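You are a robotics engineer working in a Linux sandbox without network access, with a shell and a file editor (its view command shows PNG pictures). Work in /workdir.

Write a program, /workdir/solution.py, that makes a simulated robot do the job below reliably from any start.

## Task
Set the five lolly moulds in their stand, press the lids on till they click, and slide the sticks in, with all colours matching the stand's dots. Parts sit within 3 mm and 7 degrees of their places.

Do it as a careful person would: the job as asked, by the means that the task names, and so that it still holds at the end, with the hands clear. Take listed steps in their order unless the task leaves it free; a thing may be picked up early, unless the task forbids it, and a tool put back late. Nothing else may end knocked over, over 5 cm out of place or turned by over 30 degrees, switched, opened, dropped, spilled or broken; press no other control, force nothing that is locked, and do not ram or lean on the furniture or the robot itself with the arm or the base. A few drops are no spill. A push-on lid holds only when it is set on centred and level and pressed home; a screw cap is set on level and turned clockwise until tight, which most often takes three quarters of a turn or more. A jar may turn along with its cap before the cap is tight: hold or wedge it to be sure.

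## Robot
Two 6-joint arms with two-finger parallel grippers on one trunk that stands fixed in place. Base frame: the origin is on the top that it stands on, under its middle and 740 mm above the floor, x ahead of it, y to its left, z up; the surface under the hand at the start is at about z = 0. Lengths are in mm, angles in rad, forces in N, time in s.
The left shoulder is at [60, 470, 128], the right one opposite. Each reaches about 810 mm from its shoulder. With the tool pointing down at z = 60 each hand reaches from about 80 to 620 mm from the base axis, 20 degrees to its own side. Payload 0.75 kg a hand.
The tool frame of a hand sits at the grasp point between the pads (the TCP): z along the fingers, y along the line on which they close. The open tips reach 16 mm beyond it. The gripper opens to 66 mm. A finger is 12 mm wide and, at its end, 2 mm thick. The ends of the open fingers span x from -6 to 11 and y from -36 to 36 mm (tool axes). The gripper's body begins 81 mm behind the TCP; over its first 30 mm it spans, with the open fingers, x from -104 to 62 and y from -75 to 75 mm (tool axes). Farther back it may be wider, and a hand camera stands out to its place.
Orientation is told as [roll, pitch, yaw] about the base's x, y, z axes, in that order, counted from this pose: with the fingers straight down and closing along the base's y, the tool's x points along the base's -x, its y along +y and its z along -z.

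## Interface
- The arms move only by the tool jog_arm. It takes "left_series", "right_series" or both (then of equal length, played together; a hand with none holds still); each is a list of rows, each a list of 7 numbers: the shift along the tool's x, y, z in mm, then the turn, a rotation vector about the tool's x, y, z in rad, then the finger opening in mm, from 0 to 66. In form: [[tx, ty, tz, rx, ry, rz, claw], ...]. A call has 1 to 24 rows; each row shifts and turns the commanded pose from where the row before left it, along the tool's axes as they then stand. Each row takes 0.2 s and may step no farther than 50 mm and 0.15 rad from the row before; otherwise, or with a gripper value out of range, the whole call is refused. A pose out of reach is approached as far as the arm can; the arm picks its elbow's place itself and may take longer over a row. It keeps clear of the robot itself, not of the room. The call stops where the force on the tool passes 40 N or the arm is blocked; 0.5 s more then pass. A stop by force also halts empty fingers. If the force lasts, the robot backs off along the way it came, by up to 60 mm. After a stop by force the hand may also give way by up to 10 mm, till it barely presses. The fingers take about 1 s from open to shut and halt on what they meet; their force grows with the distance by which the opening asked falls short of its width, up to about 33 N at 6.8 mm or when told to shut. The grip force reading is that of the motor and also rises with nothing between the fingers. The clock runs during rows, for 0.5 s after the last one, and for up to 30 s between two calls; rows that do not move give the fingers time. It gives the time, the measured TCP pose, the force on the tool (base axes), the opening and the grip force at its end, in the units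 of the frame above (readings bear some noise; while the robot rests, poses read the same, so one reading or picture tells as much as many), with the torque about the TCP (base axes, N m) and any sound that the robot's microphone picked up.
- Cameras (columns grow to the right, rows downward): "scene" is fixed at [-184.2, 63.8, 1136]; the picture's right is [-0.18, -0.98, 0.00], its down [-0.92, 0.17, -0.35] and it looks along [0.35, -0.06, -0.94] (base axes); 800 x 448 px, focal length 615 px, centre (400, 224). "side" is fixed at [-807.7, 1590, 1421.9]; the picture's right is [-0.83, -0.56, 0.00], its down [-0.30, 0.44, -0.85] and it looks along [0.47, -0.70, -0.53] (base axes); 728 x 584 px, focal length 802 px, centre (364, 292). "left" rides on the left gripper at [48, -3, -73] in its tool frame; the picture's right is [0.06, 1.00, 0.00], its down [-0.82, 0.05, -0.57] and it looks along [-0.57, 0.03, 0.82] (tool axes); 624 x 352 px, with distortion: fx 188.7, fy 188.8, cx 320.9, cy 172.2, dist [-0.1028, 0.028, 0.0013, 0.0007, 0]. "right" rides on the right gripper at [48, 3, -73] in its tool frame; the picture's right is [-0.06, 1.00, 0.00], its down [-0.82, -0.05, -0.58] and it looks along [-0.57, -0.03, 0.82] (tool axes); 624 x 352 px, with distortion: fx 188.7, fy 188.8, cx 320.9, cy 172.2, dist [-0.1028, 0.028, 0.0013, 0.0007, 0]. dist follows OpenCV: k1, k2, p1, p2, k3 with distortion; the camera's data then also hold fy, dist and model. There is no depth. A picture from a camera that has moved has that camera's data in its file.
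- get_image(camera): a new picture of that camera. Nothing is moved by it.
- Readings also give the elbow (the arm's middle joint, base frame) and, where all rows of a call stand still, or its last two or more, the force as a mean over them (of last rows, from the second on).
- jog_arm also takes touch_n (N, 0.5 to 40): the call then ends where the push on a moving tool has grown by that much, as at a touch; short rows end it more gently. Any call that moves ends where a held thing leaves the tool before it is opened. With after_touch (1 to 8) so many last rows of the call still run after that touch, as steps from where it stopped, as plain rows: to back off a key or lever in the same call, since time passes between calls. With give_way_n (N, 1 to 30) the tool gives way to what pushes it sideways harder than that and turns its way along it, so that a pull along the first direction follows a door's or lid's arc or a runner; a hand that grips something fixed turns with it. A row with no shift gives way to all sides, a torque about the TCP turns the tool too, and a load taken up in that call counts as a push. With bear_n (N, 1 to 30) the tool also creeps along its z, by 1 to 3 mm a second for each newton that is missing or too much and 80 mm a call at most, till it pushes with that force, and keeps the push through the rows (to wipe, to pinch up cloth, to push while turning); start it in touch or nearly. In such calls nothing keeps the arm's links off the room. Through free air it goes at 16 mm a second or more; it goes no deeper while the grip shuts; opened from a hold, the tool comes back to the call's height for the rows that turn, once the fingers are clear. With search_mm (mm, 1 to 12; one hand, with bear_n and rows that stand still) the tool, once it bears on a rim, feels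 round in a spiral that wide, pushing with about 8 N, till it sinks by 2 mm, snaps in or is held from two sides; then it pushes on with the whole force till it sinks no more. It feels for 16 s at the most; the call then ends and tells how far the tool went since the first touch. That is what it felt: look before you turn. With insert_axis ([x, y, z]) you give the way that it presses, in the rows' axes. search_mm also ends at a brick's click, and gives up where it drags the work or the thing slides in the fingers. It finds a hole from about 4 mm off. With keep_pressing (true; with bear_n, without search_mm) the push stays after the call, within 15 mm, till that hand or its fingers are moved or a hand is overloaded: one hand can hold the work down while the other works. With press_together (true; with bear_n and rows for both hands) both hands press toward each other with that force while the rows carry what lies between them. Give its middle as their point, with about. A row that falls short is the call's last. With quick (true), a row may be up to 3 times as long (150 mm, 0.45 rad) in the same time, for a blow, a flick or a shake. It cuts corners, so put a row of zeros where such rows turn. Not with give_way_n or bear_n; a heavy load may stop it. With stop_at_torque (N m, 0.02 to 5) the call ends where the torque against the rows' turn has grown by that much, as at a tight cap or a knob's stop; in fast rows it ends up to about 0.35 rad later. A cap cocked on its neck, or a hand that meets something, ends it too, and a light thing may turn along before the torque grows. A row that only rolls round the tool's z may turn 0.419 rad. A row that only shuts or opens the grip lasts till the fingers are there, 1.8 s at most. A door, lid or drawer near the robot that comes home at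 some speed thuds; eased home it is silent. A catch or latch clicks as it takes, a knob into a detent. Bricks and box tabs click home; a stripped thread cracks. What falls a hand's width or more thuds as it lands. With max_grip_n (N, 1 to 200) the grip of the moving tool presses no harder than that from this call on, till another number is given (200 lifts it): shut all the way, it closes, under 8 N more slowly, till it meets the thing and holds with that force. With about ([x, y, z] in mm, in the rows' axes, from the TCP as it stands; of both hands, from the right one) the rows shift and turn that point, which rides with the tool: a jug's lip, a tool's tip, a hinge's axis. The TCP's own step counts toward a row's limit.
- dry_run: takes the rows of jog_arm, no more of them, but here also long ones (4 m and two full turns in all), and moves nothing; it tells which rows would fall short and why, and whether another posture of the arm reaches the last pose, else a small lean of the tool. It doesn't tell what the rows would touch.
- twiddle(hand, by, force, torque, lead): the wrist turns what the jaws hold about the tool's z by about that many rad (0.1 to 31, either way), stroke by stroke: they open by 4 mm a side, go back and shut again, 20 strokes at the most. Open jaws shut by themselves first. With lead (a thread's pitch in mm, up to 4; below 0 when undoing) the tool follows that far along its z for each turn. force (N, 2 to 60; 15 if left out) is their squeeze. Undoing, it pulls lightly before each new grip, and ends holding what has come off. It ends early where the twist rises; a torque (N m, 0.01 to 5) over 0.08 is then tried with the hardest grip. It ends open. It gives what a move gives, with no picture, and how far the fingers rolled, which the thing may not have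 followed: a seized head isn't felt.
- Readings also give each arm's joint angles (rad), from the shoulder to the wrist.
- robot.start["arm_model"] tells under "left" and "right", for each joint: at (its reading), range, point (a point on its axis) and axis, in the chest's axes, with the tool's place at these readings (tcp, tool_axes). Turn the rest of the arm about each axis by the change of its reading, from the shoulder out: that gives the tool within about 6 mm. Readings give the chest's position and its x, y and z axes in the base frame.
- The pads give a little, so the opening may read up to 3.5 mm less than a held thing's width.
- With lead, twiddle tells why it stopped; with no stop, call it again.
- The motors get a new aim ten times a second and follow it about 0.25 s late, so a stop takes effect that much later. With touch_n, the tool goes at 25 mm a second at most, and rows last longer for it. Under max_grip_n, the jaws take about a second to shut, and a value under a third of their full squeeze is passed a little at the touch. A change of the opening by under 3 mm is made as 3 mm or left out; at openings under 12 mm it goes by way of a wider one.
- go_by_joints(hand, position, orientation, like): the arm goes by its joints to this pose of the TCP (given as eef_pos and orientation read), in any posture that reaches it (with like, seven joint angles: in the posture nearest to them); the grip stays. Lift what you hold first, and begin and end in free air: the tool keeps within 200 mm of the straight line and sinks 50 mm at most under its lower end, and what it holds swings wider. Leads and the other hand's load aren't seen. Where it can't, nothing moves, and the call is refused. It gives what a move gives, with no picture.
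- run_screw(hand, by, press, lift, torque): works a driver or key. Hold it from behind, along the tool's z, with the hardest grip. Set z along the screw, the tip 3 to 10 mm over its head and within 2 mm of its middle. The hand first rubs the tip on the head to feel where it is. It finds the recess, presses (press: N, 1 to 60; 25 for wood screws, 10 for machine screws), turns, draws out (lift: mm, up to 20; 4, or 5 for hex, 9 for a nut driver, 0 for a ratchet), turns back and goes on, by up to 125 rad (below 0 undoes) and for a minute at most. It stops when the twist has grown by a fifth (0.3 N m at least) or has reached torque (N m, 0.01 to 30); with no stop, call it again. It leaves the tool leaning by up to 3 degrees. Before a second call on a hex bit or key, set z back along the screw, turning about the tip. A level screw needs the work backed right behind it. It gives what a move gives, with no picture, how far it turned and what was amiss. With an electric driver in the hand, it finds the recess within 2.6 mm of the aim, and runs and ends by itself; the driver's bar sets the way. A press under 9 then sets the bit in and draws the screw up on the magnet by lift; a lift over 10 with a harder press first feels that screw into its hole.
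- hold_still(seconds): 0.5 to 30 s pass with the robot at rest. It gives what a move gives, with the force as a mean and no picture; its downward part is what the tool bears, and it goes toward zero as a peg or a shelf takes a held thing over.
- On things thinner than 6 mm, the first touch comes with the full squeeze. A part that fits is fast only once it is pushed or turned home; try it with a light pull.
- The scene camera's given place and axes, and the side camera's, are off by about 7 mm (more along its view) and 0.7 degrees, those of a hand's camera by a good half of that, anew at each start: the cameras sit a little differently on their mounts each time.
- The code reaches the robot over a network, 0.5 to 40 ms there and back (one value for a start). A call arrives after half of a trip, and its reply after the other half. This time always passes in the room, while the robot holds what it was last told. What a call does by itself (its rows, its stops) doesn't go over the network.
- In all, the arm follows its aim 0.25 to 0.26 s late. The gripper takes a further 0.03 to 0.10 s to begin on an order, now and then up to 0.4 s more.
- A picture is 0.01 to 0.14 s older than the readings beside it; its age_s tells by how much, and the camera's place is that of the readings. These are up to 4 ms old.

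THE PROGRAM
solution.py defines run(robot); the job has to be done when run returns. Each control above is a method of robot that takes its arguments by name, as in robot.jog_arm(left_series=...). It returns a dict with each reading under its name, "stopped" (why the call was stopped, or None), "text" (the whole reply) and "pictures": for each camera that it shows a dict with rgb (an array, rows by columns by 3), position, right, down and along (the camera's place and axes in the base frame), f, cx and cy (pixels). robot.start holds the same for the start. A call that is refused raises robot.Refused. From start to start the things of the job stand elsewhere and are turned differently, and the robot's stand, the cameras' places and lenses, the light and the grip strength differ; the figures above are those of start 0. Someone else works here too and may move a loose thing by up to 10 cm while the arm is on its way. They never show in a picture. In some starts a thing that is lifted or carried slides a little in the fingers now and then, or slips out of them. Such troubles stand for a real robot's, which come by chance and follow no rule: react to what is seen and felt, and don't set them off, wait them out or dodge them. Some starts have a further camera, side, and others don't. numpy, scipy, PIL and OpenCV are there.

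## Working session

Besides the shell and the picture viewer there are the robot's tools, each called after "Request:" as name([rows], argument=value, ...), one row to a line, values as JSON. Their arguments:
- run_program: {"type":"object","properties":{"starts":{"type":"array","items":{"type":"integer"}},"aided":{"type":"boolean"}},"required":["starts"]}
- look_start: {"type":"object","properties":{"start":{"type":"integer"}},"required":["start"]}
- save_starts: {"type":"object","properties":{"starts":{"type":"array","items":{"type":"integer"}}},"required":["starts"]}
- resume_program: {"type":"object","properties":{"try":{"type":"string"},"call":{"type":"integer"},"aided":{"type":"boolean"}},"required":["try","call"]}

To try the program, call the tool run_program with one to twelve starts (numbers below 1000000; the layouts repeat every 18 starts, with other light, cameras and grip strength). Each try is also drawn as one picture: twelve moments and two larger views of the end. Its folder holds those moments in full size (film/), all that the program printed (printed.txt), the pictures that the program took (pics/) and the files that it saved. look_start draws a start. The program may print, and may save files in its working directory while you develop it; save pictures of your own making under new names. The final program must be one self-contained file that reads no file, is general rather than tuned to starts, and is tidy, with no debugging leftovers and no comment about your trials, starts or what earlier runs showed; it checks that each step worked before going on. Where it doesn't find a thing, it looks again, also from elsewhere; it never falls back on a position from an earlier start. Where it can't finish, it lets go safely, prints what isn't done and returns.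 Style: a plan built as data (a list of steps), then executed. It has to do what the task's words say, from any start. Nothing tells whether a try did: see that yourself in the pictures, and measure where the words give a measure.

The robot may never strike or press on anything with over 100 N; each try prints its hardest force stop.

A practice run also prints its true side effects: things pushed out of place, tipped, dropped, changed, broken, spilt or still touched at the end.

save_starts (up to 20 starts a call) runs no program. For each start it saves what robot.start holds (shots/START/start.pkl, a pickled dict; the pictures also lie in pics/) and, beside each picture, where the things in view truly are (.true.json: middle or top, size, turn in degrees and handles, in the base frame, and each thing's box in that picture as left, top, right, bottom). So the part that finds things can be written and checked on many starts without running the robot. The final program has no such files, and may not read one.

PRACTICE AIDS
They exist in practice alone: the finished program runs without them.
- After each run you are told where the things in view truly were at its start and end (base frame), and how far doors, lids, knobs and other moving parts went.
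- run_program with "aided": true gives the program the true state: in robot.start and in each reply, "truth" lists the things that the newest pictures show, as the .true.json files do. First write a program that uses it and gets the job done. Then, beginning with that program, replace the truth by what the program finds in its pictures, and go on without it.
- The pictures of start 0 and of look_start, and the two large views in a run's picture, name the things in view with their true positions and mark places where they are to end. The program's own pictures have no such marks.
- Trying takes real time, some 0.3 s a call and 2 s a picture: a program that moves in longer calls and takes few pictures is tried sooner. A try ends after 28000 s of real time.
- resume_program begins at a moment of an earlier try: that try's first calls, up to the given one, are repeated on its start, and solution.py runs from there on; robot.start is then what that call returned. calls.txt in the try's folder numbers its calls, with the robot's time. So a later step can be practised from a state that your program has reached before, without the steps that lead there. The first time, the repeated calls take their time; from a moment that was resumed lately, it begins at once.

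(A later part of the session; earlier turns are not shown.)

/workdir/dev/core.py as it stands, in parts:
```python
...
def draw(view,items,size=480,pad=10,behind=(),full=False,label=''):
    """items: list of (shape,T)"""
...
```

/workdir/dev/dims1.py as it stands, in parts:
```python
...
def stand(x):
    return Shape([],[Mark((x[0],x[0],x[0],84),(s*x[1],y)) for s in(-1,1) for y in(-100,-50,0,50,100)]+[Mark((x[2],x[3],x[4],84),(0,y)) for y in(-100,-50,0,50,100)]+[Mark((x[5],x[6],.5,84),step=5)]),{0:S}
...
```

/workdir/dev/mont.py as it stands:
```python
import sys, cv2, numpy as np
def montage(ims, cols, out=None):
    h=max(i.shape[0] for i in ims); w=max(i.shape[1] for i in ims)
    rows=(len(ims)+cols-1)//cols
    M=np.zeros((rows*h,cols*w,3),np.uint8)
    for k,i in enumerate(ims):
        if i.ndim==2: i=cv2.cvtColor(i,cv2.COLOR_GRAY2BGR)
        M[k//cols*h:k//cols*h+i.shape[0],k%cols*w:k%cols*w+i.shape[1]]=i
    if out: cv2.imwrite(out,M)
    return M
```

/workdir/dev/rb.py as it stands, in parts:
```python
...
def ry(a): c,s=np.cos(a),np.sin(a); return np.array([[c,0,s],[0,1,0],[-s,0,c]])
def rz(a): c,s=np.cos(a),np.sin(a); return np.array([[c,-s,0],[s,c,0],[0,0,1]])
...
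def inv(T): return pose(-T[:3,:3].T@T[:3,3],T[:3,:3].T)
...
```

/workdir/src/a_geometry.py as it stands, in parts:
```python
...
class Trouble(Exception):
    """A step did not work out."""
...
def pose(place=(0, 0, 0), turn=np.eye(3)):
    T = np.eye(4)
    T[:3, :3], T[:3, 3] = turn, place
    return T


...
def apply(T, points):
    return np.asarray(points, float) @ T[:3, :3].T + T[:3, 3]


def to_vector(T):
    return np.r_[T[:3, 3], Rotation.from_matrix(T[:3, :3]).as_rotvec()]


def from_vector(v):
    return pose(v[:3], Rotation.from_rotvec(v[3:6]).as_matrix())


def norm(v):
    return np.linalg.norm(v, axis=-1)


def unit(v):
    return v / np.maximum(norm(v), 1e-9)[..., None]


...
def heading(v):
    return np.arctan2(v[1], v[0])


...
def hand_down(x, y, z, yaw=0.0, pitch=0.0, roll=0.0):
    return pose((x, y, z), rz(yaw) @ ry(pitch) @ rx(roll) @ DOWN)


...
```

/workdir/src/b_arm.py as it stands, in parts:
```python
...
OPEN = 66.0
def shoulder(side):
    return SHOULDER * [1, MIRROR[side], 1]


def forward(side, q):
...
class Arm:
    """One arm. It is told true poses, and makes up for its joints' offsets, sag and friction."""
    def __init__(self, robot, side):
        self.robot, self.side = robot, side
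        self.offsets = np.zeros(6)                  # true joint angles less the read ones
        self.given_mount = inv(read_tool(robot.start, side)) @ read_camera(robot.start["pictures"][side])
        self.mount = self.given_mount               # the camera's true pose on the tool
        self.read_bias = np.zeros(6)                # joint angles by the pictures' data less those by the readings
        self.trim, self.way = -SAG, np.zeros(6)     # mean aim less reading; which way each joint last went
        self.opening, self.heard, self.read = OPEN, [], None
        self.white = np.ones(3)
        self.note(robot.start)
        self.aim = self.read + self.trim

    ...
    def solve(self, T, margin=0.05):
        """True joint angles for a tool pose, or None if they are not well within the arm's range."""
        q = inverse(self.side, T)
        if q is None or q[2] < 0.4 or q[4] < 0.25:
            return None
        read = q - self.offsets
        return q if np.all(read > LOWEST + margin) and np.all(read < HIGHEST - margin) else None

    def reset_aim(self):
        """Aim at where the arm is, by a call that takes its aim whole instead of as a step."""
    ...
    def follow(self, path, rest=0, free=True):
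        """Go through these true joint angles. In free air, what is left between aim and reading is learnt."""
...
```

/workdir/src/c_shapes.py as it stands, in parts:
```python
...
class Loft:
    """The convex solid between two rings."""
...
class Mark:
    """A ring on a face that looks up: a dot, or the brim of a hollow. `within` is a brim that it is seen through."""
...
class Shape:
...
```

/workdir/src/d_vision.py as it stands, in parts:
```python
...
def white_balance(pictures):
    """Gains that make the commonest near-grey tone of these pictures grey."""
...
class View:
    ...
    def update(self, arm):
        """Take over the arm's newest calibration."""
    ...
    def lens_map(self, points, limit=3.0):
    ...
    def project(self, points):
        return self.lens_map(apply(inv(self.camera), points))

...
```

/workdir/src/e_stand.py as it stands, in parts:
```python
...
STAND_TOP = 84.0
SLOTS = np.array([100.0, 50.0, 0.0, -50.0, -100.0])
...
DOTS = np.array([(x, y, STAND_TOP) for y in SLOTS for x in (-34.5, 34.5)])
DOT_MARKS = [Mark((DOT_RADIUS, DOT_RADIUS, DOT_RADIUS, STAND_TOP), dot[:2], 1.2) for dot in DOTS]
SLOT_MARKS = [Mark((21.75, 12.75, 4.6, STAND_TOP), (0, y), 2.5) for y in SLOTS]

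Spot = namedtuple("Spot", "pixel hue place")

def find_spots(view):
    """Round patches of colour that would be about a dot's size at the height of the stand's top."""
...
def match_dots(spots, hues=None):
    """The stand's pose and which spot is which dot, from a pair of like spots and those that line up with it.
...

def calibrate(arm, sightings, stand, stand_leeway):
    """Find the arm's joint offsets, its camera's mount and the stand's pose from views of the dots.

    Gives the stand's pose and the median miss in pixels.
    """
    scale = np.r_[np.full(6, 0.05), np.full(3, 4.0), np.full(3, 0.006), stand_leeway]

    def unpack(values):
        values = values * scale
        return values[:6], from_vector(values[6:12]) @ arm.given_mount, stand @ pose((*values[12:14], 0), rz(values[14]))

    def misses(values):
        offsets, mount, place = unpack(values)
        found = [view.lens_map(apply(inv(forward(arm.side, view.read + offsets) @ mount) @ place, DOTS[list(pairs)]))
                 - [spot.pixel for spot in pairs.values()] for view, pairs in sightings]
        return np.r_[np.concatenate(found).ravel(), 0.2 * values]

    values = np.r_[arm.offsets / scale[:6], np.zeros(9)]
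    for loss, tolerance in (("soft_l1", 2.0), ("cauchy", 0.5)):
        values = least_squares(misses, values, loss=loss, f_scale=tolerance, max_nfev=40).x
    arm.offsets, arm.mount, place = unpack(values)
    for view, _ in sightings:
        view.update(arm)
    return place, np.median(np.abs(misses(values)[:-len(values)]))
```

View /workdir/v/card.png

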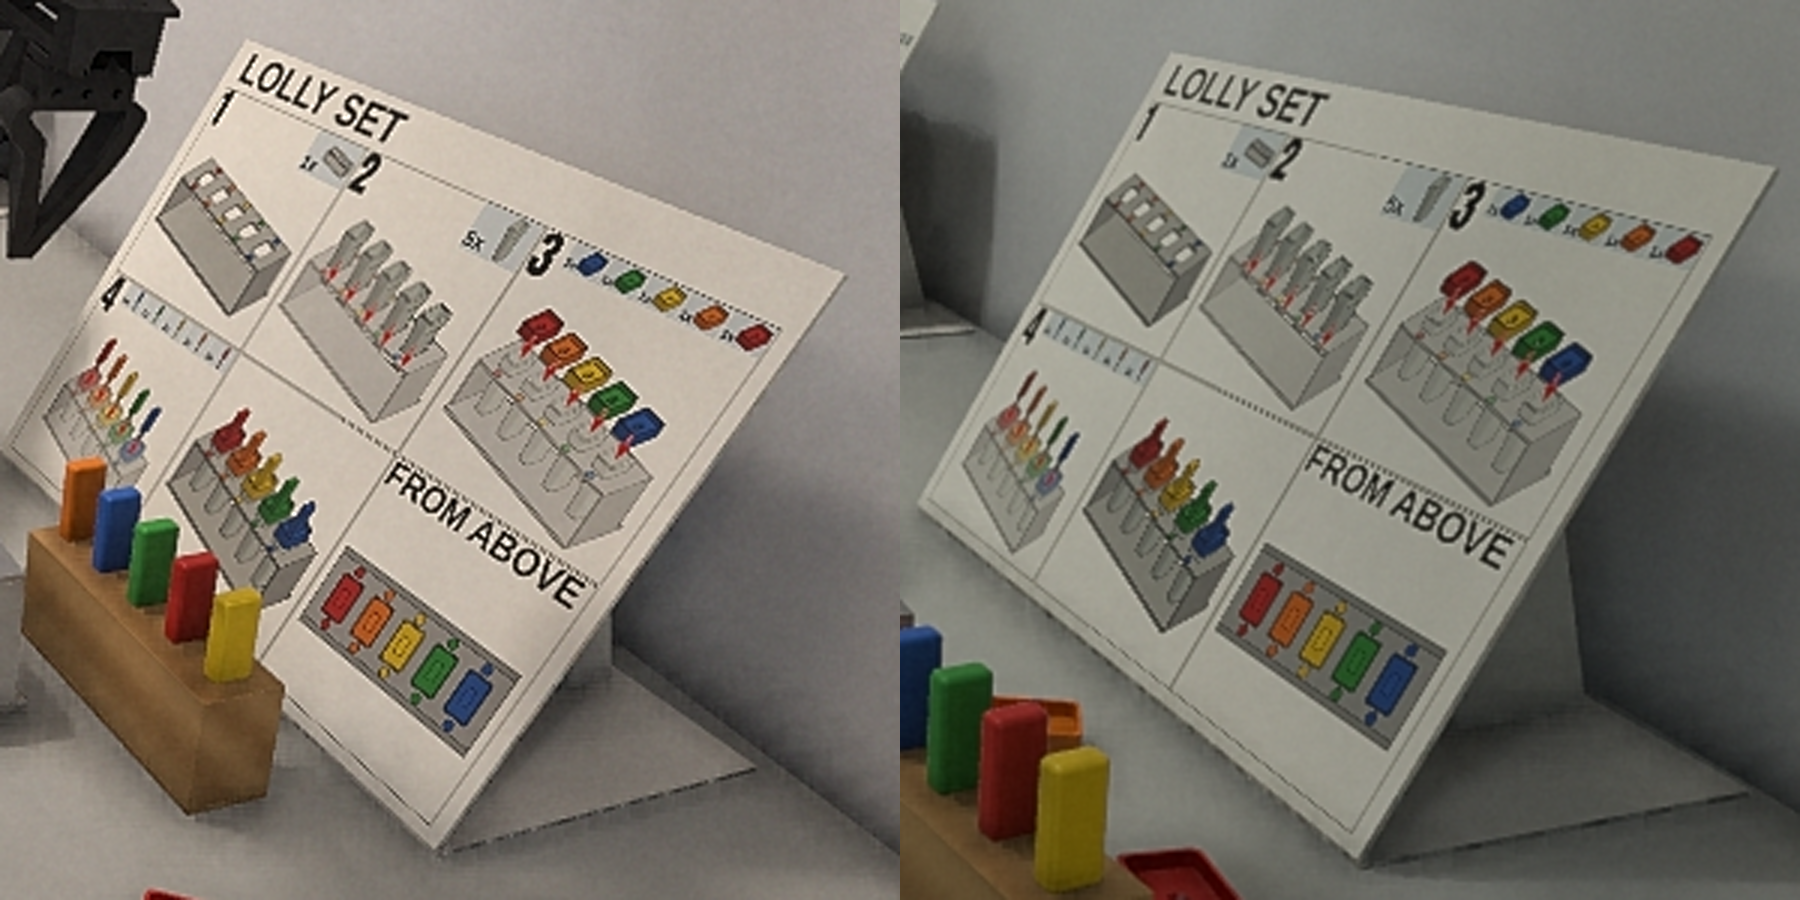

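View /workdir/v/parts.png

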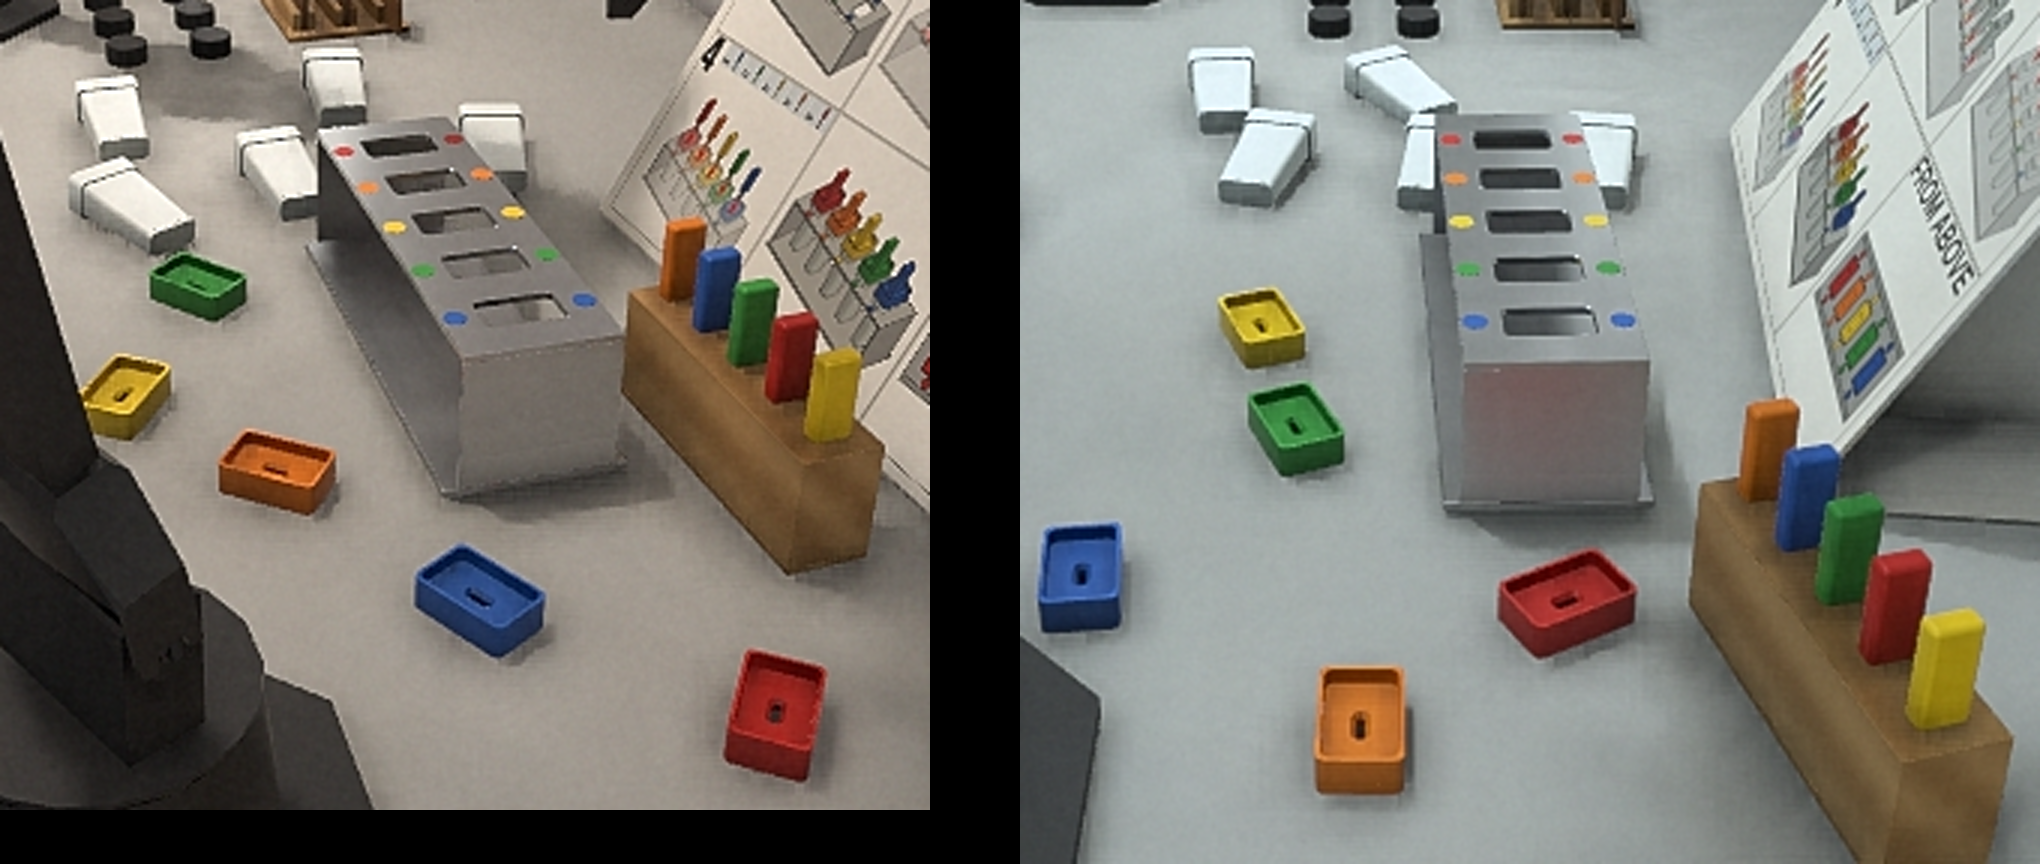

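```bash
cd /workdir && df -h . | tail -1; ls runs/005_start2/pics | head -8; ls runs/005_start2/pics | wc -l; du -sh runs/*; cat runs/005_start2/pics/$(ls runs/005_start2/pics | grep json | head -1); python3 - <<'E'
import pickle,cv2,glob,numpy as np
L=pickle.load(open('runs/005_start2/log.pkl','rb'))
f=sorted(glob.glob('runs/005_start2/pics/*.png')); print(f[:8])
for g in f[:8]:
    im=cv2.imread(g)[:,:,::-1]
    print(g,im.shape, im.shape==L[0]['rgb'].shape and np.abs(im.astype(int)-L[0]['rgb']).max())
s=pickle.load(open('shots/2/start.pkl','rb')); print(s.keys()); print(s['text'][:1500])
E
cat runs/003_start2/printed.txt | head -40
```

```text
/dev/vda        252G  1.6G   80G   2% /
000_left.json
000_left.png
000_right.json
000_right.png
000_scene.json
000_scene.png
000_side.json
000_side.png
82
1.8M	runs/002_start2
7.0M	runs/003_start2
32M	runs/004_start2
45M	runs/005_start2
{"position": [242.8, 0.1, 305.0], "right": [-0.0527, 0.9984, 0.02], "down": [0.8218, 0.032, 0.5689], "along": [0.5673, 0.0464, -0.8222], "f": 188.7, "cx": 320.9, "cy": 172.2, "fy": 188.8, "dist": [-0.1028, 0.028, 0.0013, 0.0007, 0], "model": "radial", "age_s": 0.055}['runs/005_start2/pics/000_left.png', 'runs/005_start2/pics/000_right.png', 'runs/005_start2/pics/000_scene.png', 'runs/005_start2/pics/000_side.png', 'runs/005_start2/pics/004_right.png', 'runs/005_start2/pics/007_right.png', 'runs/005_start2/pics/009_right.png', 'runs/005_start2/pics/011_right.png']
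runs/005_start2/pics/000_left.png (352, 624, 3) 232
runs/005_start2/pics/000_right.png (352, 624, 3) 176
runs/005_start2/pics/000_scene.png (448, 800, 3) False
runs/005_start2/pics/000_side.png (584, 728, 3) False
runs/005_start2/pics/004_right.png (352, 624, 3) 0
runs/005_start2/pics/007_right.png (352, 624, 3) 194
runs/005_start2/pics/009_right.png (352, 624, 3) 222
runs/005_start2/pics/011_right.png (352, 624, 3) 223
dict_keys(['stopped', 'text', 'clock', 'left_eef_pos', 'left_orientation', 'left_wrist_force', 'left_moment', 'left_width', 'left_grip_force', 'left_joint angles', 'left_elbow', 'right_eef_pos', 'right_orientation', 'right_wrist_force', 'right_moment', 'right_width', 'right_grip_force', 'right_joint angles', 'right_elbow', 'chest position', 'chest axes', 'pictures', 'arm_model'])
clock: 0.0
left_eef_pos: [288.6, 4.6, 233.3]
left_orientation: [0.021, 0.011, -0.007]
left_wrist_force: [0.2, -1.1, 0.0]
left_moment: [0.05, 0.05, 0.0]
left_width: 66.0
left_grip_force: 0.0
left_joint angles: [1.114, 0.813, 0.0, 0.265, 0.0, 2.087, 1.107]
left_elbow: [174.0, 237.8, 290.9]
right_eef_pos: [309.0, -330.3, 292.0]
right_orientation: [-0.011, 0.015, 0.0]
right_wrist_force: [-0.3, -0.1, 1.4]
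right_moment: [-0.02, -0.01, 0.03]
right_width: 66.0
right_grip_force: 0.1
right_joint angles: [0.513, -0.213, 0.0, 1.588, -0.002, 1.784, 0.511]
right_elbow: [56.1, -472.1, 434.0]
chest position: [-0.1, -0.1, 128.1]
chest axes: [[1.0, 0.0, 0.0], [0.0, 1.0, 0.0], [0.0, 0.0, 1.0]]
/workdir/runs/003_start2 ['Refused', 'start']
[{'name': 'lolly mould', 'centre': [158.0, 31.0, 12.0], 'size': [28.0, 46.0, 85.0], 'yaw': 115.0, 'tilt': 86, 'foot_top_z': [-5.0, 29.0]}, {'name': 'lolly stick', 'centre': [411.0, -345.0, 58.0], 'size': [11.0, 21.0, 103.0], 'yaw': -86.0, 'tilt': 0, 'foot_top_z': [6.0, 109.0]}, {'name': 'lolly mould', 'centre': [264.0, 54.0, 12.0], 'size': [28.0, 46.0, 85.0], 'yaw': 94.0, 'tilt': 86, 'foot_top_z': [-5.0, 29.0]}, {'name': 'lolly stick', 'centre': [405.0, -243.0, 58.0], 'size': [11.0, 21.0, 103.0], 'yaw': -86.0, 'tilt': 0, 'foot_top_z': [6.0, 109.0]}, {'name': 'lolly mould', 'centre': [415.0, 57.0, 12.0], 'size': [28.0, 46.0, 85.0], 'yaw': 75.0, 'tilt': 86, 'foot_top_z': [-5.0, 29.0]}, {'name': 'lolly stick', 'centre': [414.0, -379.0, 58.0], 'size': [11.0, 21.0, 103.0], 'yaw': -86.0, 'tilt': 0, 'foot_top_z': [6.0, 109.0]}, {'name': 'lolly mould', 'centre': [168.0, 172.0, 12.0], 'size': [28.0, 46.0, 85.0], 'yaw': 90.0, 'tilt': 86, 'foot_top_z': [-5.0, 29.0]}, {'name': 'lolly stick', 'centre': [409.0, -311.0, 58.0], 'size': [11.0, 21.0, 103.0], 'yaw': -86.0, 'tilt': 0, 'foot_top_z': [6.0, 109.0]}, {'name': 'lolly mould', 'centre': [338.0, 186.0, 12.0], 'size': [28.0, 46.0, 85.0], 'yaw': 81.0, 'tilt': 86, 'foot_top_z': [-5.0, 29.0]}, {'name': 'lolly stick', 'centre': [407.0, -277.0, 58.0], 'size': [11.0, 21.0, 103.0], 'yaw': -86.0, 'tilt': 0, 'foot_top_z': [6.0, 109.0]}, {'name': 'mould lid', 'centre': [338.0, -482.0, 9.0], 'size': [34.0, 52.0, 17.0], 'yaw':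 143.0, 'tilt': 0, 'foot_top_z': [0.0, 17.0]}, {'name': 'mould lid', 'centre': [179.0, -264.0, 9.0], 'size': [34.0, 52.0, 17.0], 'yaw': 52.0, 'tilt': 0, 'foot_top_z': [0.0, 17.0]}, {'name': 'mould lid', 'centre': [116.0, -177.0, 9.0], 'size': [34.0, 52.0, 17.0], 'yaw': 143.0, 'tilt': 0, 'foot_top_z': [0.0, 17.0]}, {'name': 'mould lid', 'centre': [179.0, -71.0, 9.0], 'size': [34.0, 52.0, 17.0], 'yaw': -141.0, 'tilt': 0, 'foot_top_z': [0.0, 17.0]}, {'name': 'mould lid', 'centre': [244.0, -383.0, 9.0], 'size': [34.0, 52.0, 17.0], 'yaw': -151.0, 'tilt': 0, 'foot_top_z': [0.0, 17.0]}, {'name': 'lolly stand', 'centre': [305.0, -165.0, 42.0], 'size': [270.0, 100.0, 84.0], 'yaw': -90.0, 'tilt': 0, 'foot_top_z': [0.0, 84.0]}]
clock: 1.4
left_eef_pos: [287.9, 6.0, 236.2]
left_orientation: [0.019, 0.011, -0.007]
left_wrist_force: [-1.5, 3.1, -0.1]
left_moment: [-0.09, 0.0, -0.04]
left_width: 66.0
left_grip_force: 0.1
left_joint angles: [1.114, 0.824, 0.0, 0.23, 0.0, 2.108, 1.107]
left_elbow: [174.9, 236.0, 288.0]
right_eef_pos: [306.9, -173.5, 290.9]
right_orientation: [-0.023, 0.017, 0.003]
right_wrist_force: [-3.5, -6.6, -5.4]
right_moment: [0.05, -0.06, 0.06]
right_width: 66.0
right_grip_force: 0.1
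right_joint angles: [0.876, 0.141, 0.0, 1.18, 0.0, 1.85, 0.873]
right_elbow: [124.9, -392.0, 416.9]
right joints allow a turn about the tool's z of: [2.094, -3.84]
chest position: [-0.1, -0.1, 128.1]
chest axes: [[1.0, 0.0, 0.0], [0.0, 1.0, 0.0], [0.0, 0.0, 1.0]]
['stopped', 'text', 'clock', 'left_eef_pos', 'left_orientation', 'left_wrist_force', 'left_moment', 'left_width', 'left_grip_force', 'left_joint angles', 'left_elbow', 'right_eef_pos', 'right_orientation', 'right_wrist_force', 'right_moment', 'right_width', 'right_grip_force', 'right_joint angles', 'right_elbow', "right joints allow a turn about the tool's z of", 'chest position', 'chest axes', 'truth', 'pictures'] []
clock: 2.3
left_eef_pos: [287.9, 6.0, 236.3]
left_orientation: [0.019, 0.009, -0.007]
left_wrist_force: [-1.7, 3.4, -0.2]
left_mean force: [-1.24, 3.2, -0.03]
left_moment: [-0.07, -0.04, -0.03]
left_width: 66.0
left_grip_force: 0.1
left_joint angles: [1.114, 0.824, 0.0, 0.23, 0.0, 2.108, 1.107]
left_elbow: [174.9, 236.0, 288.0]
right_eef_pos: [307.1, -172.7, 291.4]
right_orientation: [-0.023, 0.017, 0.002]
right_wrist_force: [-4.7, -6.0, -5.7]
right_mean force: [-4.61, -6.38, -5.72]
right_moment: [0.07, -0.08, 0.05]
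right_width: 66.0
right_grip_force: 0.1
```

```bash
cd /workdir && cat >> src/c_shapes.py <<'E'


def box(xs, ys, zs):
    return np.array([xs, ys, zs], float).T


def box_points(corners, step=10.0):
    """Points on a box's faces."""
    lines = [np.linspace(a, b, int(np.ceil((b - a) / step)) + 1) for a, b in corners.T]
    grid = np.stack(np.meshgrid(*lines, indexing="ij"), -1).reshape(-1, 3)
    return grid[((grid == corners[0]) | (grid == corners[1])).any(1)]


Kind = namedtuple("Kind", "name shape boxes")

MOULD_LENGTH, COLLAR = 85.0, 15.0      # a mould's origin is the middle of its mouth
MOULD = Kind("mould", Shape([Loft((23, 14, 5, -COLLAR), (23, 14, 5, 0)),
                             Loft((17, 8.8, 4, -MOULD_LENGTH), (21, 11.5, 4, -COLLAR))]),
             [box((-23, 23), (-14, 14), (-COLLAR, 0)), box((-20, 20), (-11, 11), (-MOULD_LENGTH, -COLLAR))])

LID_HEIGHT, LID_FLOOR = 17.0, 10.0     # a lid's origin is the middle of its underside
LID = Kind("lid", Shape([Loft((26, 17, 5, 0), (26, 17, 5, LID_HEIGHT))], [Mark((24.2, 15.2, 3.2, LID_HEIGHT))]),
           [box((-26, 26), (-17, 17), (0, LID_HEIGHT))])

STICK_LENGTH, HANDLE = 103.0, 41.0     # a stick's origin is the middle of its top
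STICK = Kind("stick", Shape([Loft((10.5, 5.5, 2.5, -HANDLE), (10.5, 5.5, 2.5, 0))]),
             [box((-10.5, 10.5), (-5.5, 5.5), (-HANDLE, 0)), box((-5, 5), (-1.5, 1.5), (-STICK_LENGTH, -HANDLE))])


@dataclass(eq=False)
class Thing:
    kind: Kind
    pose: np.ndarray
    colour: str = None

    def __str__(self):
        return f"{self.colour or ''} {self.kind.name}".strip()
E
python3 - <<'E'
import re
p='/workdir/src/e_stand.py'; s=open(p).read()
i=s.index('def calibrate(')
s=s[:i]+'''def calibrate(arms, sightings, stand):
    """Find the arms' joint offsets, their cameras' mounts and the stand's pose from views of the dots.

    Gives the stand's pose and the median miss in pixels.
    """
    per_arm = np.r_[np.full(6, 0.05), np.full(3, 4.0), np.full(3, 0.006)]
    scale = np.r_[200.0, 200.0, 0.5, np.tile(per_arm, len(arms))]

    def unpack(values):
        values = values * scale
        own = {arm.side: (v[:6], from_vector(v[6:]) @ arm.given_mount) for arm, v in zip(arms, values[3:].reshape(-1, 12))}
        return stand @ pose((*values[:2], 0), rz(values[2])), own

    def misses(values):
        place, own = unpack(values)
        found = []
        for view, pairs in sightings:
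            offsets, mount = own[view.side]
            dots = apply(inv(forward(view.side, view.read + offsets) @ mount) @ place, DOTS[list(pairs)])
            found.append(view.lens_map(dots) - [spot.pixel for spot in pairs.values()])
        return np.r_[np.concatenate(found).ravel(), 0.2 * values]

    values = np.r_[np.zeros(3), np.concatenate([np.r_[arm.offsets, np.zeros(6)] for arm in arms])] / scale
    for loss, tolerance in (("soft_l1", 2.0), ("cauchy", 0.5)):
        values = least_squares(misses, values, loss=loss, f_scale=tolerance, max_nfev=40).x
    place, own = unpack(values)
    for arm in arms:
        arm.offsets, arm.mount = own[arm.side]
    return place, np.median(np.abs(misses(values)[:-len(values)]))
'''
s=s.replace('''Spot = namedtuple''','''STAND = Kind("stand", Shape([Loft((44, 135, 1, STAND_TOP - 2), (44, 135, 1, STAND_TOP))], DOT_MARKS + SLOT_MARKS),
             [box((-44, 44), (-135, 135), (0, STAND_TOP)), box((-50, 50), (-135, 135), (0, 3))])

Spot = namedtuple''')
open(p,'w').write(s)
E
cat > src/g_room.py <<'E'


# ---------------------------------------------------------------- keeping clear

FINGER_BOXES = [box((-7, 10), (0, 5), (9, 16)), box((-11, 13), (0, 9), (-1, 9)), box((-19, 17), (0, 16), (-18, -1)),
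                box((-30, 24), (0, 24), (-38, -18)), box((-32, 29), (0, 27), (-81, -38))]
HAND_BOXES = [box((-28, 22), (-75, 75), (-106, -81)), box((22, 64), (-22, 22), (-112, -66)),
              box((-116, -28), (-23, 23), (-140, -86)), box((-34, 34), (-34, 34), (-235, -106))]
FINGER_POINTS = np.concatenate([box_points(corners) for corners in FINGER_BOXES])
HAND_POINTS = np.concatenate([box_points(corners, 16) for corners in HAND_BOXES])
HAND_KIND = Kind("hand", None, HAND_BOXES + [box((-32, 29), (-60, 60), (-81, 16))])
TRUNK = Thing(Kind("trunk", None, [box((-46, 46), (-46, 46), (0, 70)), box((-30, 30), (-30, 30), (70, 900))]
                   + [box((-15, 135), (y - 75, y + 75), (0, 150)) for y in (-470, 470)]), np.eye(4))
HOME = {"right": hand_down(300, -400, 290, 0.3), "left": hand_down(280, 350, 290, -0.5)}
ROOMY = 22.0


def hand_points(opening, load=None):
    """Points on the hand, and on what it holds, in the tool's frame."""
    finger = FINGER_POINTS + [0, opening / 2, 0]
    held = [apply(load.grip, box_points(corners)) for corners in load.thing.kind.boxes] if load else []
    return np.concatenate([finger, finger * [1, -1, 1], HAND_POINTS, *held])


def gap(points, things):
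    """The least distance from these points to these things; below 0 if a point is inside one."""
    least, middle = 100.0, (points.min(0) + points.max(0)) / 2
    reach = norm(points - middle).max()
    for thing in things:
        to_own = inv(thing.pose)
        for corners in thing.kind.boxes:
            centre, half = corners.mean(0), np.diff(corners, axis=0)[0] / 2
            if norm(np.maximum(np.abs(apply(to_own, middle) - centre) - half, 0)) < reach + least:
                over = np.abs(apply(to_own, points) - centre) - half
                least = min(least, (norm(np.maximum(over, 0)) + np.minimum(over.max(1), 0)).min())
    return least


def raised(arm, q, height):
    """The same posture with the tool at least this high, drawn in as far as that needs."""
    T = forward(arm.side, q)
    inward = unit((shoulder(arm.side) - T[:3, 3]) * [1, 1, 0])
    for back in range(0, 260, 20):
        higher = arm.solve(pose(inward * back + [0, 0, max(height - T[2, 3], 0)]) @ T)
        if higher is not None and np.abs(higher - q).max() < 1.5:
            return higher
    return q


def swing(side, start, goal, pace=36.0):
    """Joint angles along the straight line between two postures, easing in and out."""
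    poses = [forward(side, q) for q in np.linspace(start, goal, 7)]
    length = sum(max(distance, 330 * angle) for distance, angle in map(apart, poses, poses[1:]))
    steps = np.minimum(np.arange(int(length / pace) + 2) + 1, 2.0)
    shares = np.cumsum(np.minimum(steps, steps[::-1]))
    return [start + (goal - start) * share for share in shares / shares[-1]]


def route(arm, goal, things):
    """A way to these joint angles that keeps clear of the things: straight if that will do, else over them."""
    points = hand_points(arm.width, arm.load)

    def clear(q):
        placed = apply(forward(arm.side, q), points)
        return min(gap(placed, things), placed[:, 2].min() + 10)

    start, home = arm.joints, arm.solve(HOME[arm.side])
    lowest = min(forward(arm.side, q)[2, 3] for q in (start, goal))
    needed = min(ROOMY, clear(start), clear(goal)) - 1.5
    ways = [[]] + [[raised(arm, start, height), raised(arm, goal, height)] for height in (lowest + 70, 220, 300)]
    ways += [[ways[k][0], home, ways[k][1]] for k in (2, 3)]
    best = (-np.inf, None)
    for way in ways:
        stops = [start] + way + [goal]
        path = [q for a, b in zip(stops, stops[1:]) if np.abs(a - b).max() > 1e-6 for q in swing(arm.side, a, b)]
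        least = min(map(clear, path), default=needed)
        if least >= needed:
            return path
        best = max(best, (least, path), key=lambda pair: pair[0])
    if best[0] < min(needed - 2, 8):
        raise Trouble(f"there is no clear way for the {arm.side} arm")
    return best[1]


SIGHT = np.array([-0.12, 0.0, 0.993])     # from the camera to the middle of what the fingers leave in view, tool axes


def leaning(yaw, lean, toward):
    """The tool's axes with the fingers down, turned by yaw, and then leant so that they point toward a heading."""
    return rz(toward) @ ry(-lean) @ rz(yaw - toward) @ DOWN


def gaze(arm, target, distance, axes):
    """The tool's pose with these axes from which the camera has the target in view."""
    return pose(np.asarray(target) - axes @ (distance * SIGHT + arm.mount[:3, 3]), axes)


def bearing(arm, place):
    return heading(np.asarray(place) - shoulder(arm.side))
E
cat > src/h_job.py <<'E'


# ---------------------------------------------------------------- the job

Load = namedtuple("Load", "thing grip")     # a held thing and its pose in the tool's frame
UNSEEN = Thing(Kind("what is not yet surveyed", None, [box((-100, 900), (-900, 900), (0, 150)),
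                                                       box((560, 900), (-900, 900), (0, 270))]), np.eye(4))
# Views of the stand: the tool's turn from the arm's bearing, its lean, the lean's heading from the bearing, the distance.
CALIBRATION_VIEWS = {
    "right": [(-0.9, 0.0, 0, 190), (0.6, 0.0, 0, 270), (1.7, 0.35, 1.6, 230), (0.6, 0.5, 0, 230), (-0.9, 0.4, -1.6, 240),
              (-2.2, 0.2, 3.1, 200), (-0.9, 0.45, 1.2, 250)],
    "left": [(0, 0.7, 0, 300), (0.9, 0.55, 0, 230), (0, 0.6, 0.6, 220), (-1.2, 0.6, 0, 280), (0, 0.6, -0.6, 250),
             (0, 0.9, 0, 240)]}


class Cell:
    """The two arms and what is known of the table."""

    def __init__(self, robot):
        self.right, self.left = Arm(robot, "right"), Arm(robot, "left")
        self.things = [TRUNK, UNSEEN]
        self.stand, self.colours = None, None

    def around(self, arm, *but):
        """What this arm must keep clear of."""
        other = self.left if arm is self.right else self.right
        held = [a.load.thing for a in (arm, other) if a.load]
        return [thing for thing in self.things if thing not in [*but, *held]] + [Thing(HAND_KIND, other.tool)]

    def room_at(self, arm, T, *but, opening=None):
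        points = hand_points(arm.width if opening is None else opening, arm.load)
        return gap(apply(T, points), self.around(arm, *but))

    def travel(self, arm, T, *but):
        goal = arm.solve(T)
        if goal is None:
            raise Trouble(f"the {arm.side} arm cannot reach there")
        arm.follow(route(arm, goal, self.around(arm, *but)), rest=1)

    def view_of(self, arm, target, distance, turn=0.0, lean=0.0, toward=0.0):
        """Look at a place as asked, or else from farther off or more aslant, as reach and room allow."""
        ahead = bearing(arm, target)
        choices = [(slant, back) for slant in np.arange(-0.6, 0.9, 0.1) for back in range(-60, 150, 20)]
        for slant, back in sorted(choices, key=lambda choice: abs(choice[0]) + abs(choice[1]) / 400):
            axes = rz(ahead) @ ry(-slant) @ leaning(turn, lean, toward)
            T = gaze(arm, target, distance + back, axes)
            if arm.solve(T, margin=0.12) is not None and self.room_at(arm, T) > ROOMY:
                self.travel(arm, T)
                return arm.look()
        return None


def get_ready(cell):
    for arm in (cell.left, cell.right):
        arm.white = white_balance([arm.robot.start["pictures"][arm.side]["rgb"]])
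        arm.reset_aim()
        cell.travel(arm, HOME[arm.side])


def find_stand(cell):
    """Find the stand and its colours, and calibrate both arms on its dots."""
    arms, sightings = (cell.right, cell.left), []
    for x, y in [(x, y) for y in (-220, -60, -380) for x in (335, 410, 250)]:
        view = cell.view_of(cell.right, (x, y, STAND_TOP), 300, turn=-bearing(cell.right, (x, y, 0)))
        if view:
            cell.right.white = white_balance([view.raw])
            view.update(cell.right)
            place, pairs = match_dots(find_spots(view))
            if pairs:
                break
    else:
        raise Trouble("the stand was not found")
    sightings.append((view, pairs))
    hues = np.array([np.mean([spot.hue for dot, spot in pairs.items() if dot // 2 == slot]) for slot in range(len(SLOTS))])
    cell.colours = [list(HUES)[rank] for rank in np.argsort(np.argsort(hues))]
    for count, arm in enumerate(arms, 1):
        for turn, lean, toward, distance in CALIBRATION_VIEWS[arm.side]:
            target = apply(place, (0, 0 if arm is cell.right else 40, STAND_TOP))
            view = cell.view_of(arm, target, distance, turn, lean, toward)
            if view:
                arm.white = white_balance([v.raw for v, _ in sightings if v.side == arm.side] + [view.raw])
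                view.update(arm)
                _, pairs = match_dots(find_spots(view), hues)
                sightings += [(view, pairs)] if pairs else []
        place, miss = calibrate(arms[:count], sightings, place)
        if miss > 0.6 or sum(view.side == arm.side for view, _ in sightings) < 3:
            raise Trouble(f"the {arm.side} arm could not be calibrated")
        cell.travel(arm, HOME[arm.side])
    cell.stand = Thing(STAND, place)
    cell.things.append(cell.stand)
    return sightings
E
python3 - <<'E'
p='/workdir/src/b_arm.py'; s=open(p).read()
s=s.replace("self.opening, self.heard, self.read = OPEN, [], None","self.opening, self.heard, self.load = OPEN, [], None")
open(p,'w').write(s)
E
cat > dev/harness.py <<'E'
"""Recording and replay of robot calls, for development."""
import pickle, cv2, numpy as np, time, sys
def pack(r):
    r=dict(r); r['pictures']={k:dict(p,rgb=cv2.imencode('.png',np.ascontiguousarray(p['rgb']),[cv2.IMWRITE_PNG_COMPRESSION,1])[1]) for k,p in (r.get('pictures') or {}).items()}; return r
def unpack(r):
    r=dict(r); r['pictures']={k:dict(p,rgb=cv2.imdecode(p['rgb'],1)) for k,p in r['pictures'].items()}; return r
class Recorder:
    def __init__(s,robot,name='rec.pkl'):
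        s.r=robot; s.Refused=robot.Refused; s.start=robot.start; s.f=open(name,'wb'); s.n=0; s.put(('start',{},pack(robot.start)))
    def put(s,x): pickle.dump(x,s.f); s.f.flush()
    def __getattr__(s,m):
        def call(**kw):
            s.n+=1
            try: r=getattr(s.r,m)(**kw)
            except s.Refused as e: s.put((m,kw,str(e))); raise
            s.put((m,kw,pack(r))); return r
        return call
def load(d):
    out=[]; f=open(d+'/rec.pkl','rb')
    while True:
        try: out.append(pickle.load(f))
        except EOFError: return out
class End(BaseException): pass
class Replay:
    class Refused(Exception): pass
    def __init__(s,d,strict=True,stop=None):
        s.log=load(d); s.start=unpack(s.log[0][2]); s.n=0; s.strict=strict; s.stop=stop
    def __getattr__(s,m):
        def call(**kw):
            s.n+=1
            if s.n>=len(s.log) or (s.stop and s.n>s.stop): raise End(f'end {s.n}')
            name,k,r=s.log[s.n]
            if name!=m: raise End(f'diverged at {s.n}: {m} instead of {name}')
            if s.strict:
                for a in kw:
                    if a.endswith('_series') and (a not in k or np.shape(kw[a])!=np.shape(k[a]) or np.abs(np.array(kw[a])-k[a]).max()>.5): raise End(f'rows differ at {s.n}')
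            if isinstance(r,str): raise s.Refused(r)
            return unpack(r)
        return call
E
cat > dev/build.py <<'E'
"""python3 dev/build.py [tail.py]: concatenate src into solution.py, with a development tail if given."""
import glob,sys
s=''.join(open(f).read() for f in sorted(glob.glob('/workdir/src/*.py')))
if len(sys.argv)>1: s+='\n\nimport sys; sys.path.insert(0,"/workdir/dev")\nfrom harness import *\nnp.set_printoptions(precision=3,suppress=True,linewidth=200)\n'+open(sys.argv[1]).read()
open('/workdir/solution.py','w').write(s)
E
cat > dev/tail_survey.py <<'E'
def freeze(v): 
    return dict(side=v.side,read=v.read,width=v.width,pic=dict(rgb=cv2.imencode('.png',v.raw)[1],f=v.focal[0],fy=v.focal[1],cx=v.centre[0]+.5,cy=v.centre[1]+.5,dist=v.lens))
def run(robot):
    robot=Recorder(robot)
    cell=Cell(robot); views=[]
    look=Arm.look
    def logged(self):
        v=look(self); views.append(v); return v
    Arm.look=logged
    get_ready(cell); s=find_stand(cell); ncal=len(views)
    print(cell.colours,cell.stand.pose[:2,3],heading(cell.stand.pose[:3,0]),[len(p) for v,p in s],ncal)
    for a in (cell.right,cell.left): print(a.offsets,to_vector(a.mount@inv(a.given_mount)),a.trim)
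    for x,y in [(130,-540),(100,-330),(150,-130),(330,-330),(310,-520),(500,-500),(480,-330),(470,-150)]:
        cell.view_of(cell.right,(x,y,10),330,turn=-bearing(cell.right,(x,y,0)))
    cell.travel(cell.right,HOME['right'])
    for x,y in [(460,120),(450,-60),(300,120),(290,-30),(150,120),(150,-60)]:
        cell.view_of(cell.left,(x,y,10),330,turn=-bearing(cell.left,(x,y,0)))
    pickle.dump(dict(views=[freeze(v) for v in views],ncal=ncal,stand=cell.stand.pose,colours=cell.colours,arms={a.side:dict(offsets=a.offsets,mount=a.mount,white=a.white,given_mount=a.given_mount) for a in (cell.right,cell.left)}),open('survey.pkl','wb'))
E
python3 dev/build.py dev/tail_survey.py && python3 -c "import solution"
```

```text
(no output)
```

Request:
run_program(starts=[2])

```text
start 2: the program ran to its end; ended at 90 s after 63 calls; force stops 0; side effects: none; picture: runs/006_start2/film.png
truly, at the start (base frame, mm): lolly mould middle [158.0, 31.0, 12.0], turned 115.0 degrees; lolly stick middle [411.0, -345.0, 58.0], turned -86.0 degrees; lolly mould middle [264.0, 54.0, 12.0], turned 94.0 degrees; lolly stick middle [405.0, -243.0, 58.0], turned -86.0 degrees; lolly mould middle [415.0, 57.0, 12.0], turned 75.0 degrees; lolly stick middle [414.0, -379.0, 58.0], turned -86.0 degrees; lolly mould middle [168.0, 172.0, 12.0], turned 90.0 degrees; lolly stick middle [409.0, -311.0, 58.0], turned -86.0 degrees; lolly mould middle [338.0, 186.0, 12.0], turned 81.0 degrees; lolly stick middle [407.0, -277.0, 58.0], turned -86.0 degrees; mould lid middle [338.0, -482.0, 9.0], turned 143.0 degrees; mould lid middle [179.0, -264.0, 9.0], turned 52.0 degrees; mould lid middle [116.0, -177.0, 9.0], turned 143.0 degrees; mould lid middle [179.0, -71.0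, 9.0], turned -141.0 degrees; mould lid middle [244.0, -383.0, 9.0], turned -151.0 degrees; lolly stand middle [305.0, -165.0, 42.0], turned -90.0 degrees
truly, at the end (base frame, mm): lolly mould middle [158.0, 31.0, 12.0], turned 115.0 degrees; lolly stick middle [411.0, -345.0, 58.0], turned -86.0 degrees; lolly mould middle [264.0, 54.0, 12.0], turned 94.0 degrees; lolly stick middle [405.0, -243.0, 58.0], turned -86.0 degrees; lolly mould middle [415.0, 57.0, 12.0], turned 75.0 degrees; lolly stick middle [414.0, -379.0, 58.0], turned -86.0 degrees; lolly mould middle [168.0, 172.0, 12.0], turned 90.0 degrees; lolly stick middle [409.0, -311.0, 58.0], turned -86.0 degrees; lolly mould middle [338.0, 186.0, 12.0], turned 81.0 degrees; lolly stick middle [407.0, -277.0, 58.0], turned -86.0 degrees; mould lid middle [338.0, -482.0, 9.0], turned 143.0 degrees; mould lid middle [179.0, -264.0, 9.0], turned 52.0 degrees; mould lid middle [116.0, -177.0, 9.0], turned 143.0 degrees; mould lid middle [179.0, -71.0, 9.0], turned -141.0 degrees; mould lid middle [244.0, -383.0, 9.0], turned -151.0 degrees; lolly stand middle [305.0, -165.0, 42.0], turned -90.0 degrees
['red', 'orange', 'yellow', 'green', 'blue'] [ 307.882 -165.98 ] -0.007120104394271219 [10, 9, 8, 8, 8, 10, 6, 9, 7, 10, 7, 9, 9, 7] 14
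[-0.045 -0.005 -0.002  0.085  0.014  0.04 ] [ 4.486  0.754 -4.35  -0.004 -0.001  0.001] [-0.001 -0.008 -0.014  0.002 -0.    -0.003]
[-0.014  0.001 -0.004  0.04  -0.008  0.029] [  7.169   2.363 -12.012   0.008  -0.     -0.   ] [ 0.002 -0.007 -0.003  0.011 -0.005 -0.002]
```

```bash
cd /workdir && cat > dev/r1.py <<'E'
exec(open('/workdir/dev/core.py').read())
from harness import *
robot=Replay(sys.argv[1]); cell=Cell(robot); get_ready(cell); S=find_stand(cell)
ims=[]
for v,pairs in S:
    a=cell.right if v.side=='right' else cell.left; v.update(a)
    e=v.project(apply(cell.stand.pose,DOTS[list(pairs)]))-[s.pixel for s in pairs.values()]
    print(v.side,v.read,len(pairs),e.mean(0),e.std(0))
    ims.append(draw(v,[(STAND.shape,cell.stand.pose)],size=282,full=True))
montage(ims,4,'v/a.png')
E
python3 dev/r1.py runs/006_start2
```

```text
right [ 0.714  0.113  1.166 -0.004  1.868  0.716] 10 [0.151 0.263] [0.087 0.131]
right [0.775 0.16  1.465 0.002 1.527 0.845] 9 [-0.104  0.051] [0.11  0.049]
right [ 0.85   0.184  1.167 -0.005  1.795 -0.583] 8 [-0.036 -0.269] [0.146 0.086]
right [ 0.58   0.15   1.388  0.335  1.689 -1.919] 8 [-0.149  0.084] [0.128 0.161]
right [ 0.864 -0.417  2.052 -0.017  1.004 -0.563] 8 [0.159 0.255] [0.097 0.24 ]
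right [ 1.136  0.234  1.276 -0.384  1.754  1.156] 10 [-0.041 -0.091] [0.116 0.141]
right [ 0.78   0.275  1.292 -0.004  1.787  2.152] 6 [ 0.168 -0.036] [0.154 0.14 ]
right [0.372 0.063 1.526 0.449 1.583 0.443] 9 [-0.054 -0.198] [0.138 0.276]
left [ 1.176  0.022  1.586  0.01   0.851 -0.022] 7 [-0.061 -0.395] [0.601 0.593]
left [1.158 0.321 1.258 0.018 1.01  0.863] 10 [ 0.006 -0.094] [0.123 0.726]
left [ 1.411  0.508  1.001 -0.454  1.231  0.289] 7 [-0.262 -0.015] [0.302 0.218]
left [ 1.219  0.162  1.373 -0.02   1.007 -1.172] 9 [0.077 0.158] [0.185 0.318]
left [ 0.933  0.466  0.997  0.454  1.29  -0.301] 9 [-0.038 -0.133] [0.094 0.099]
left [ 1.181  0.03   1.872  0.018  0.346 -0.018] 7 [-0.093  0.212] [0.432 0.357]
```

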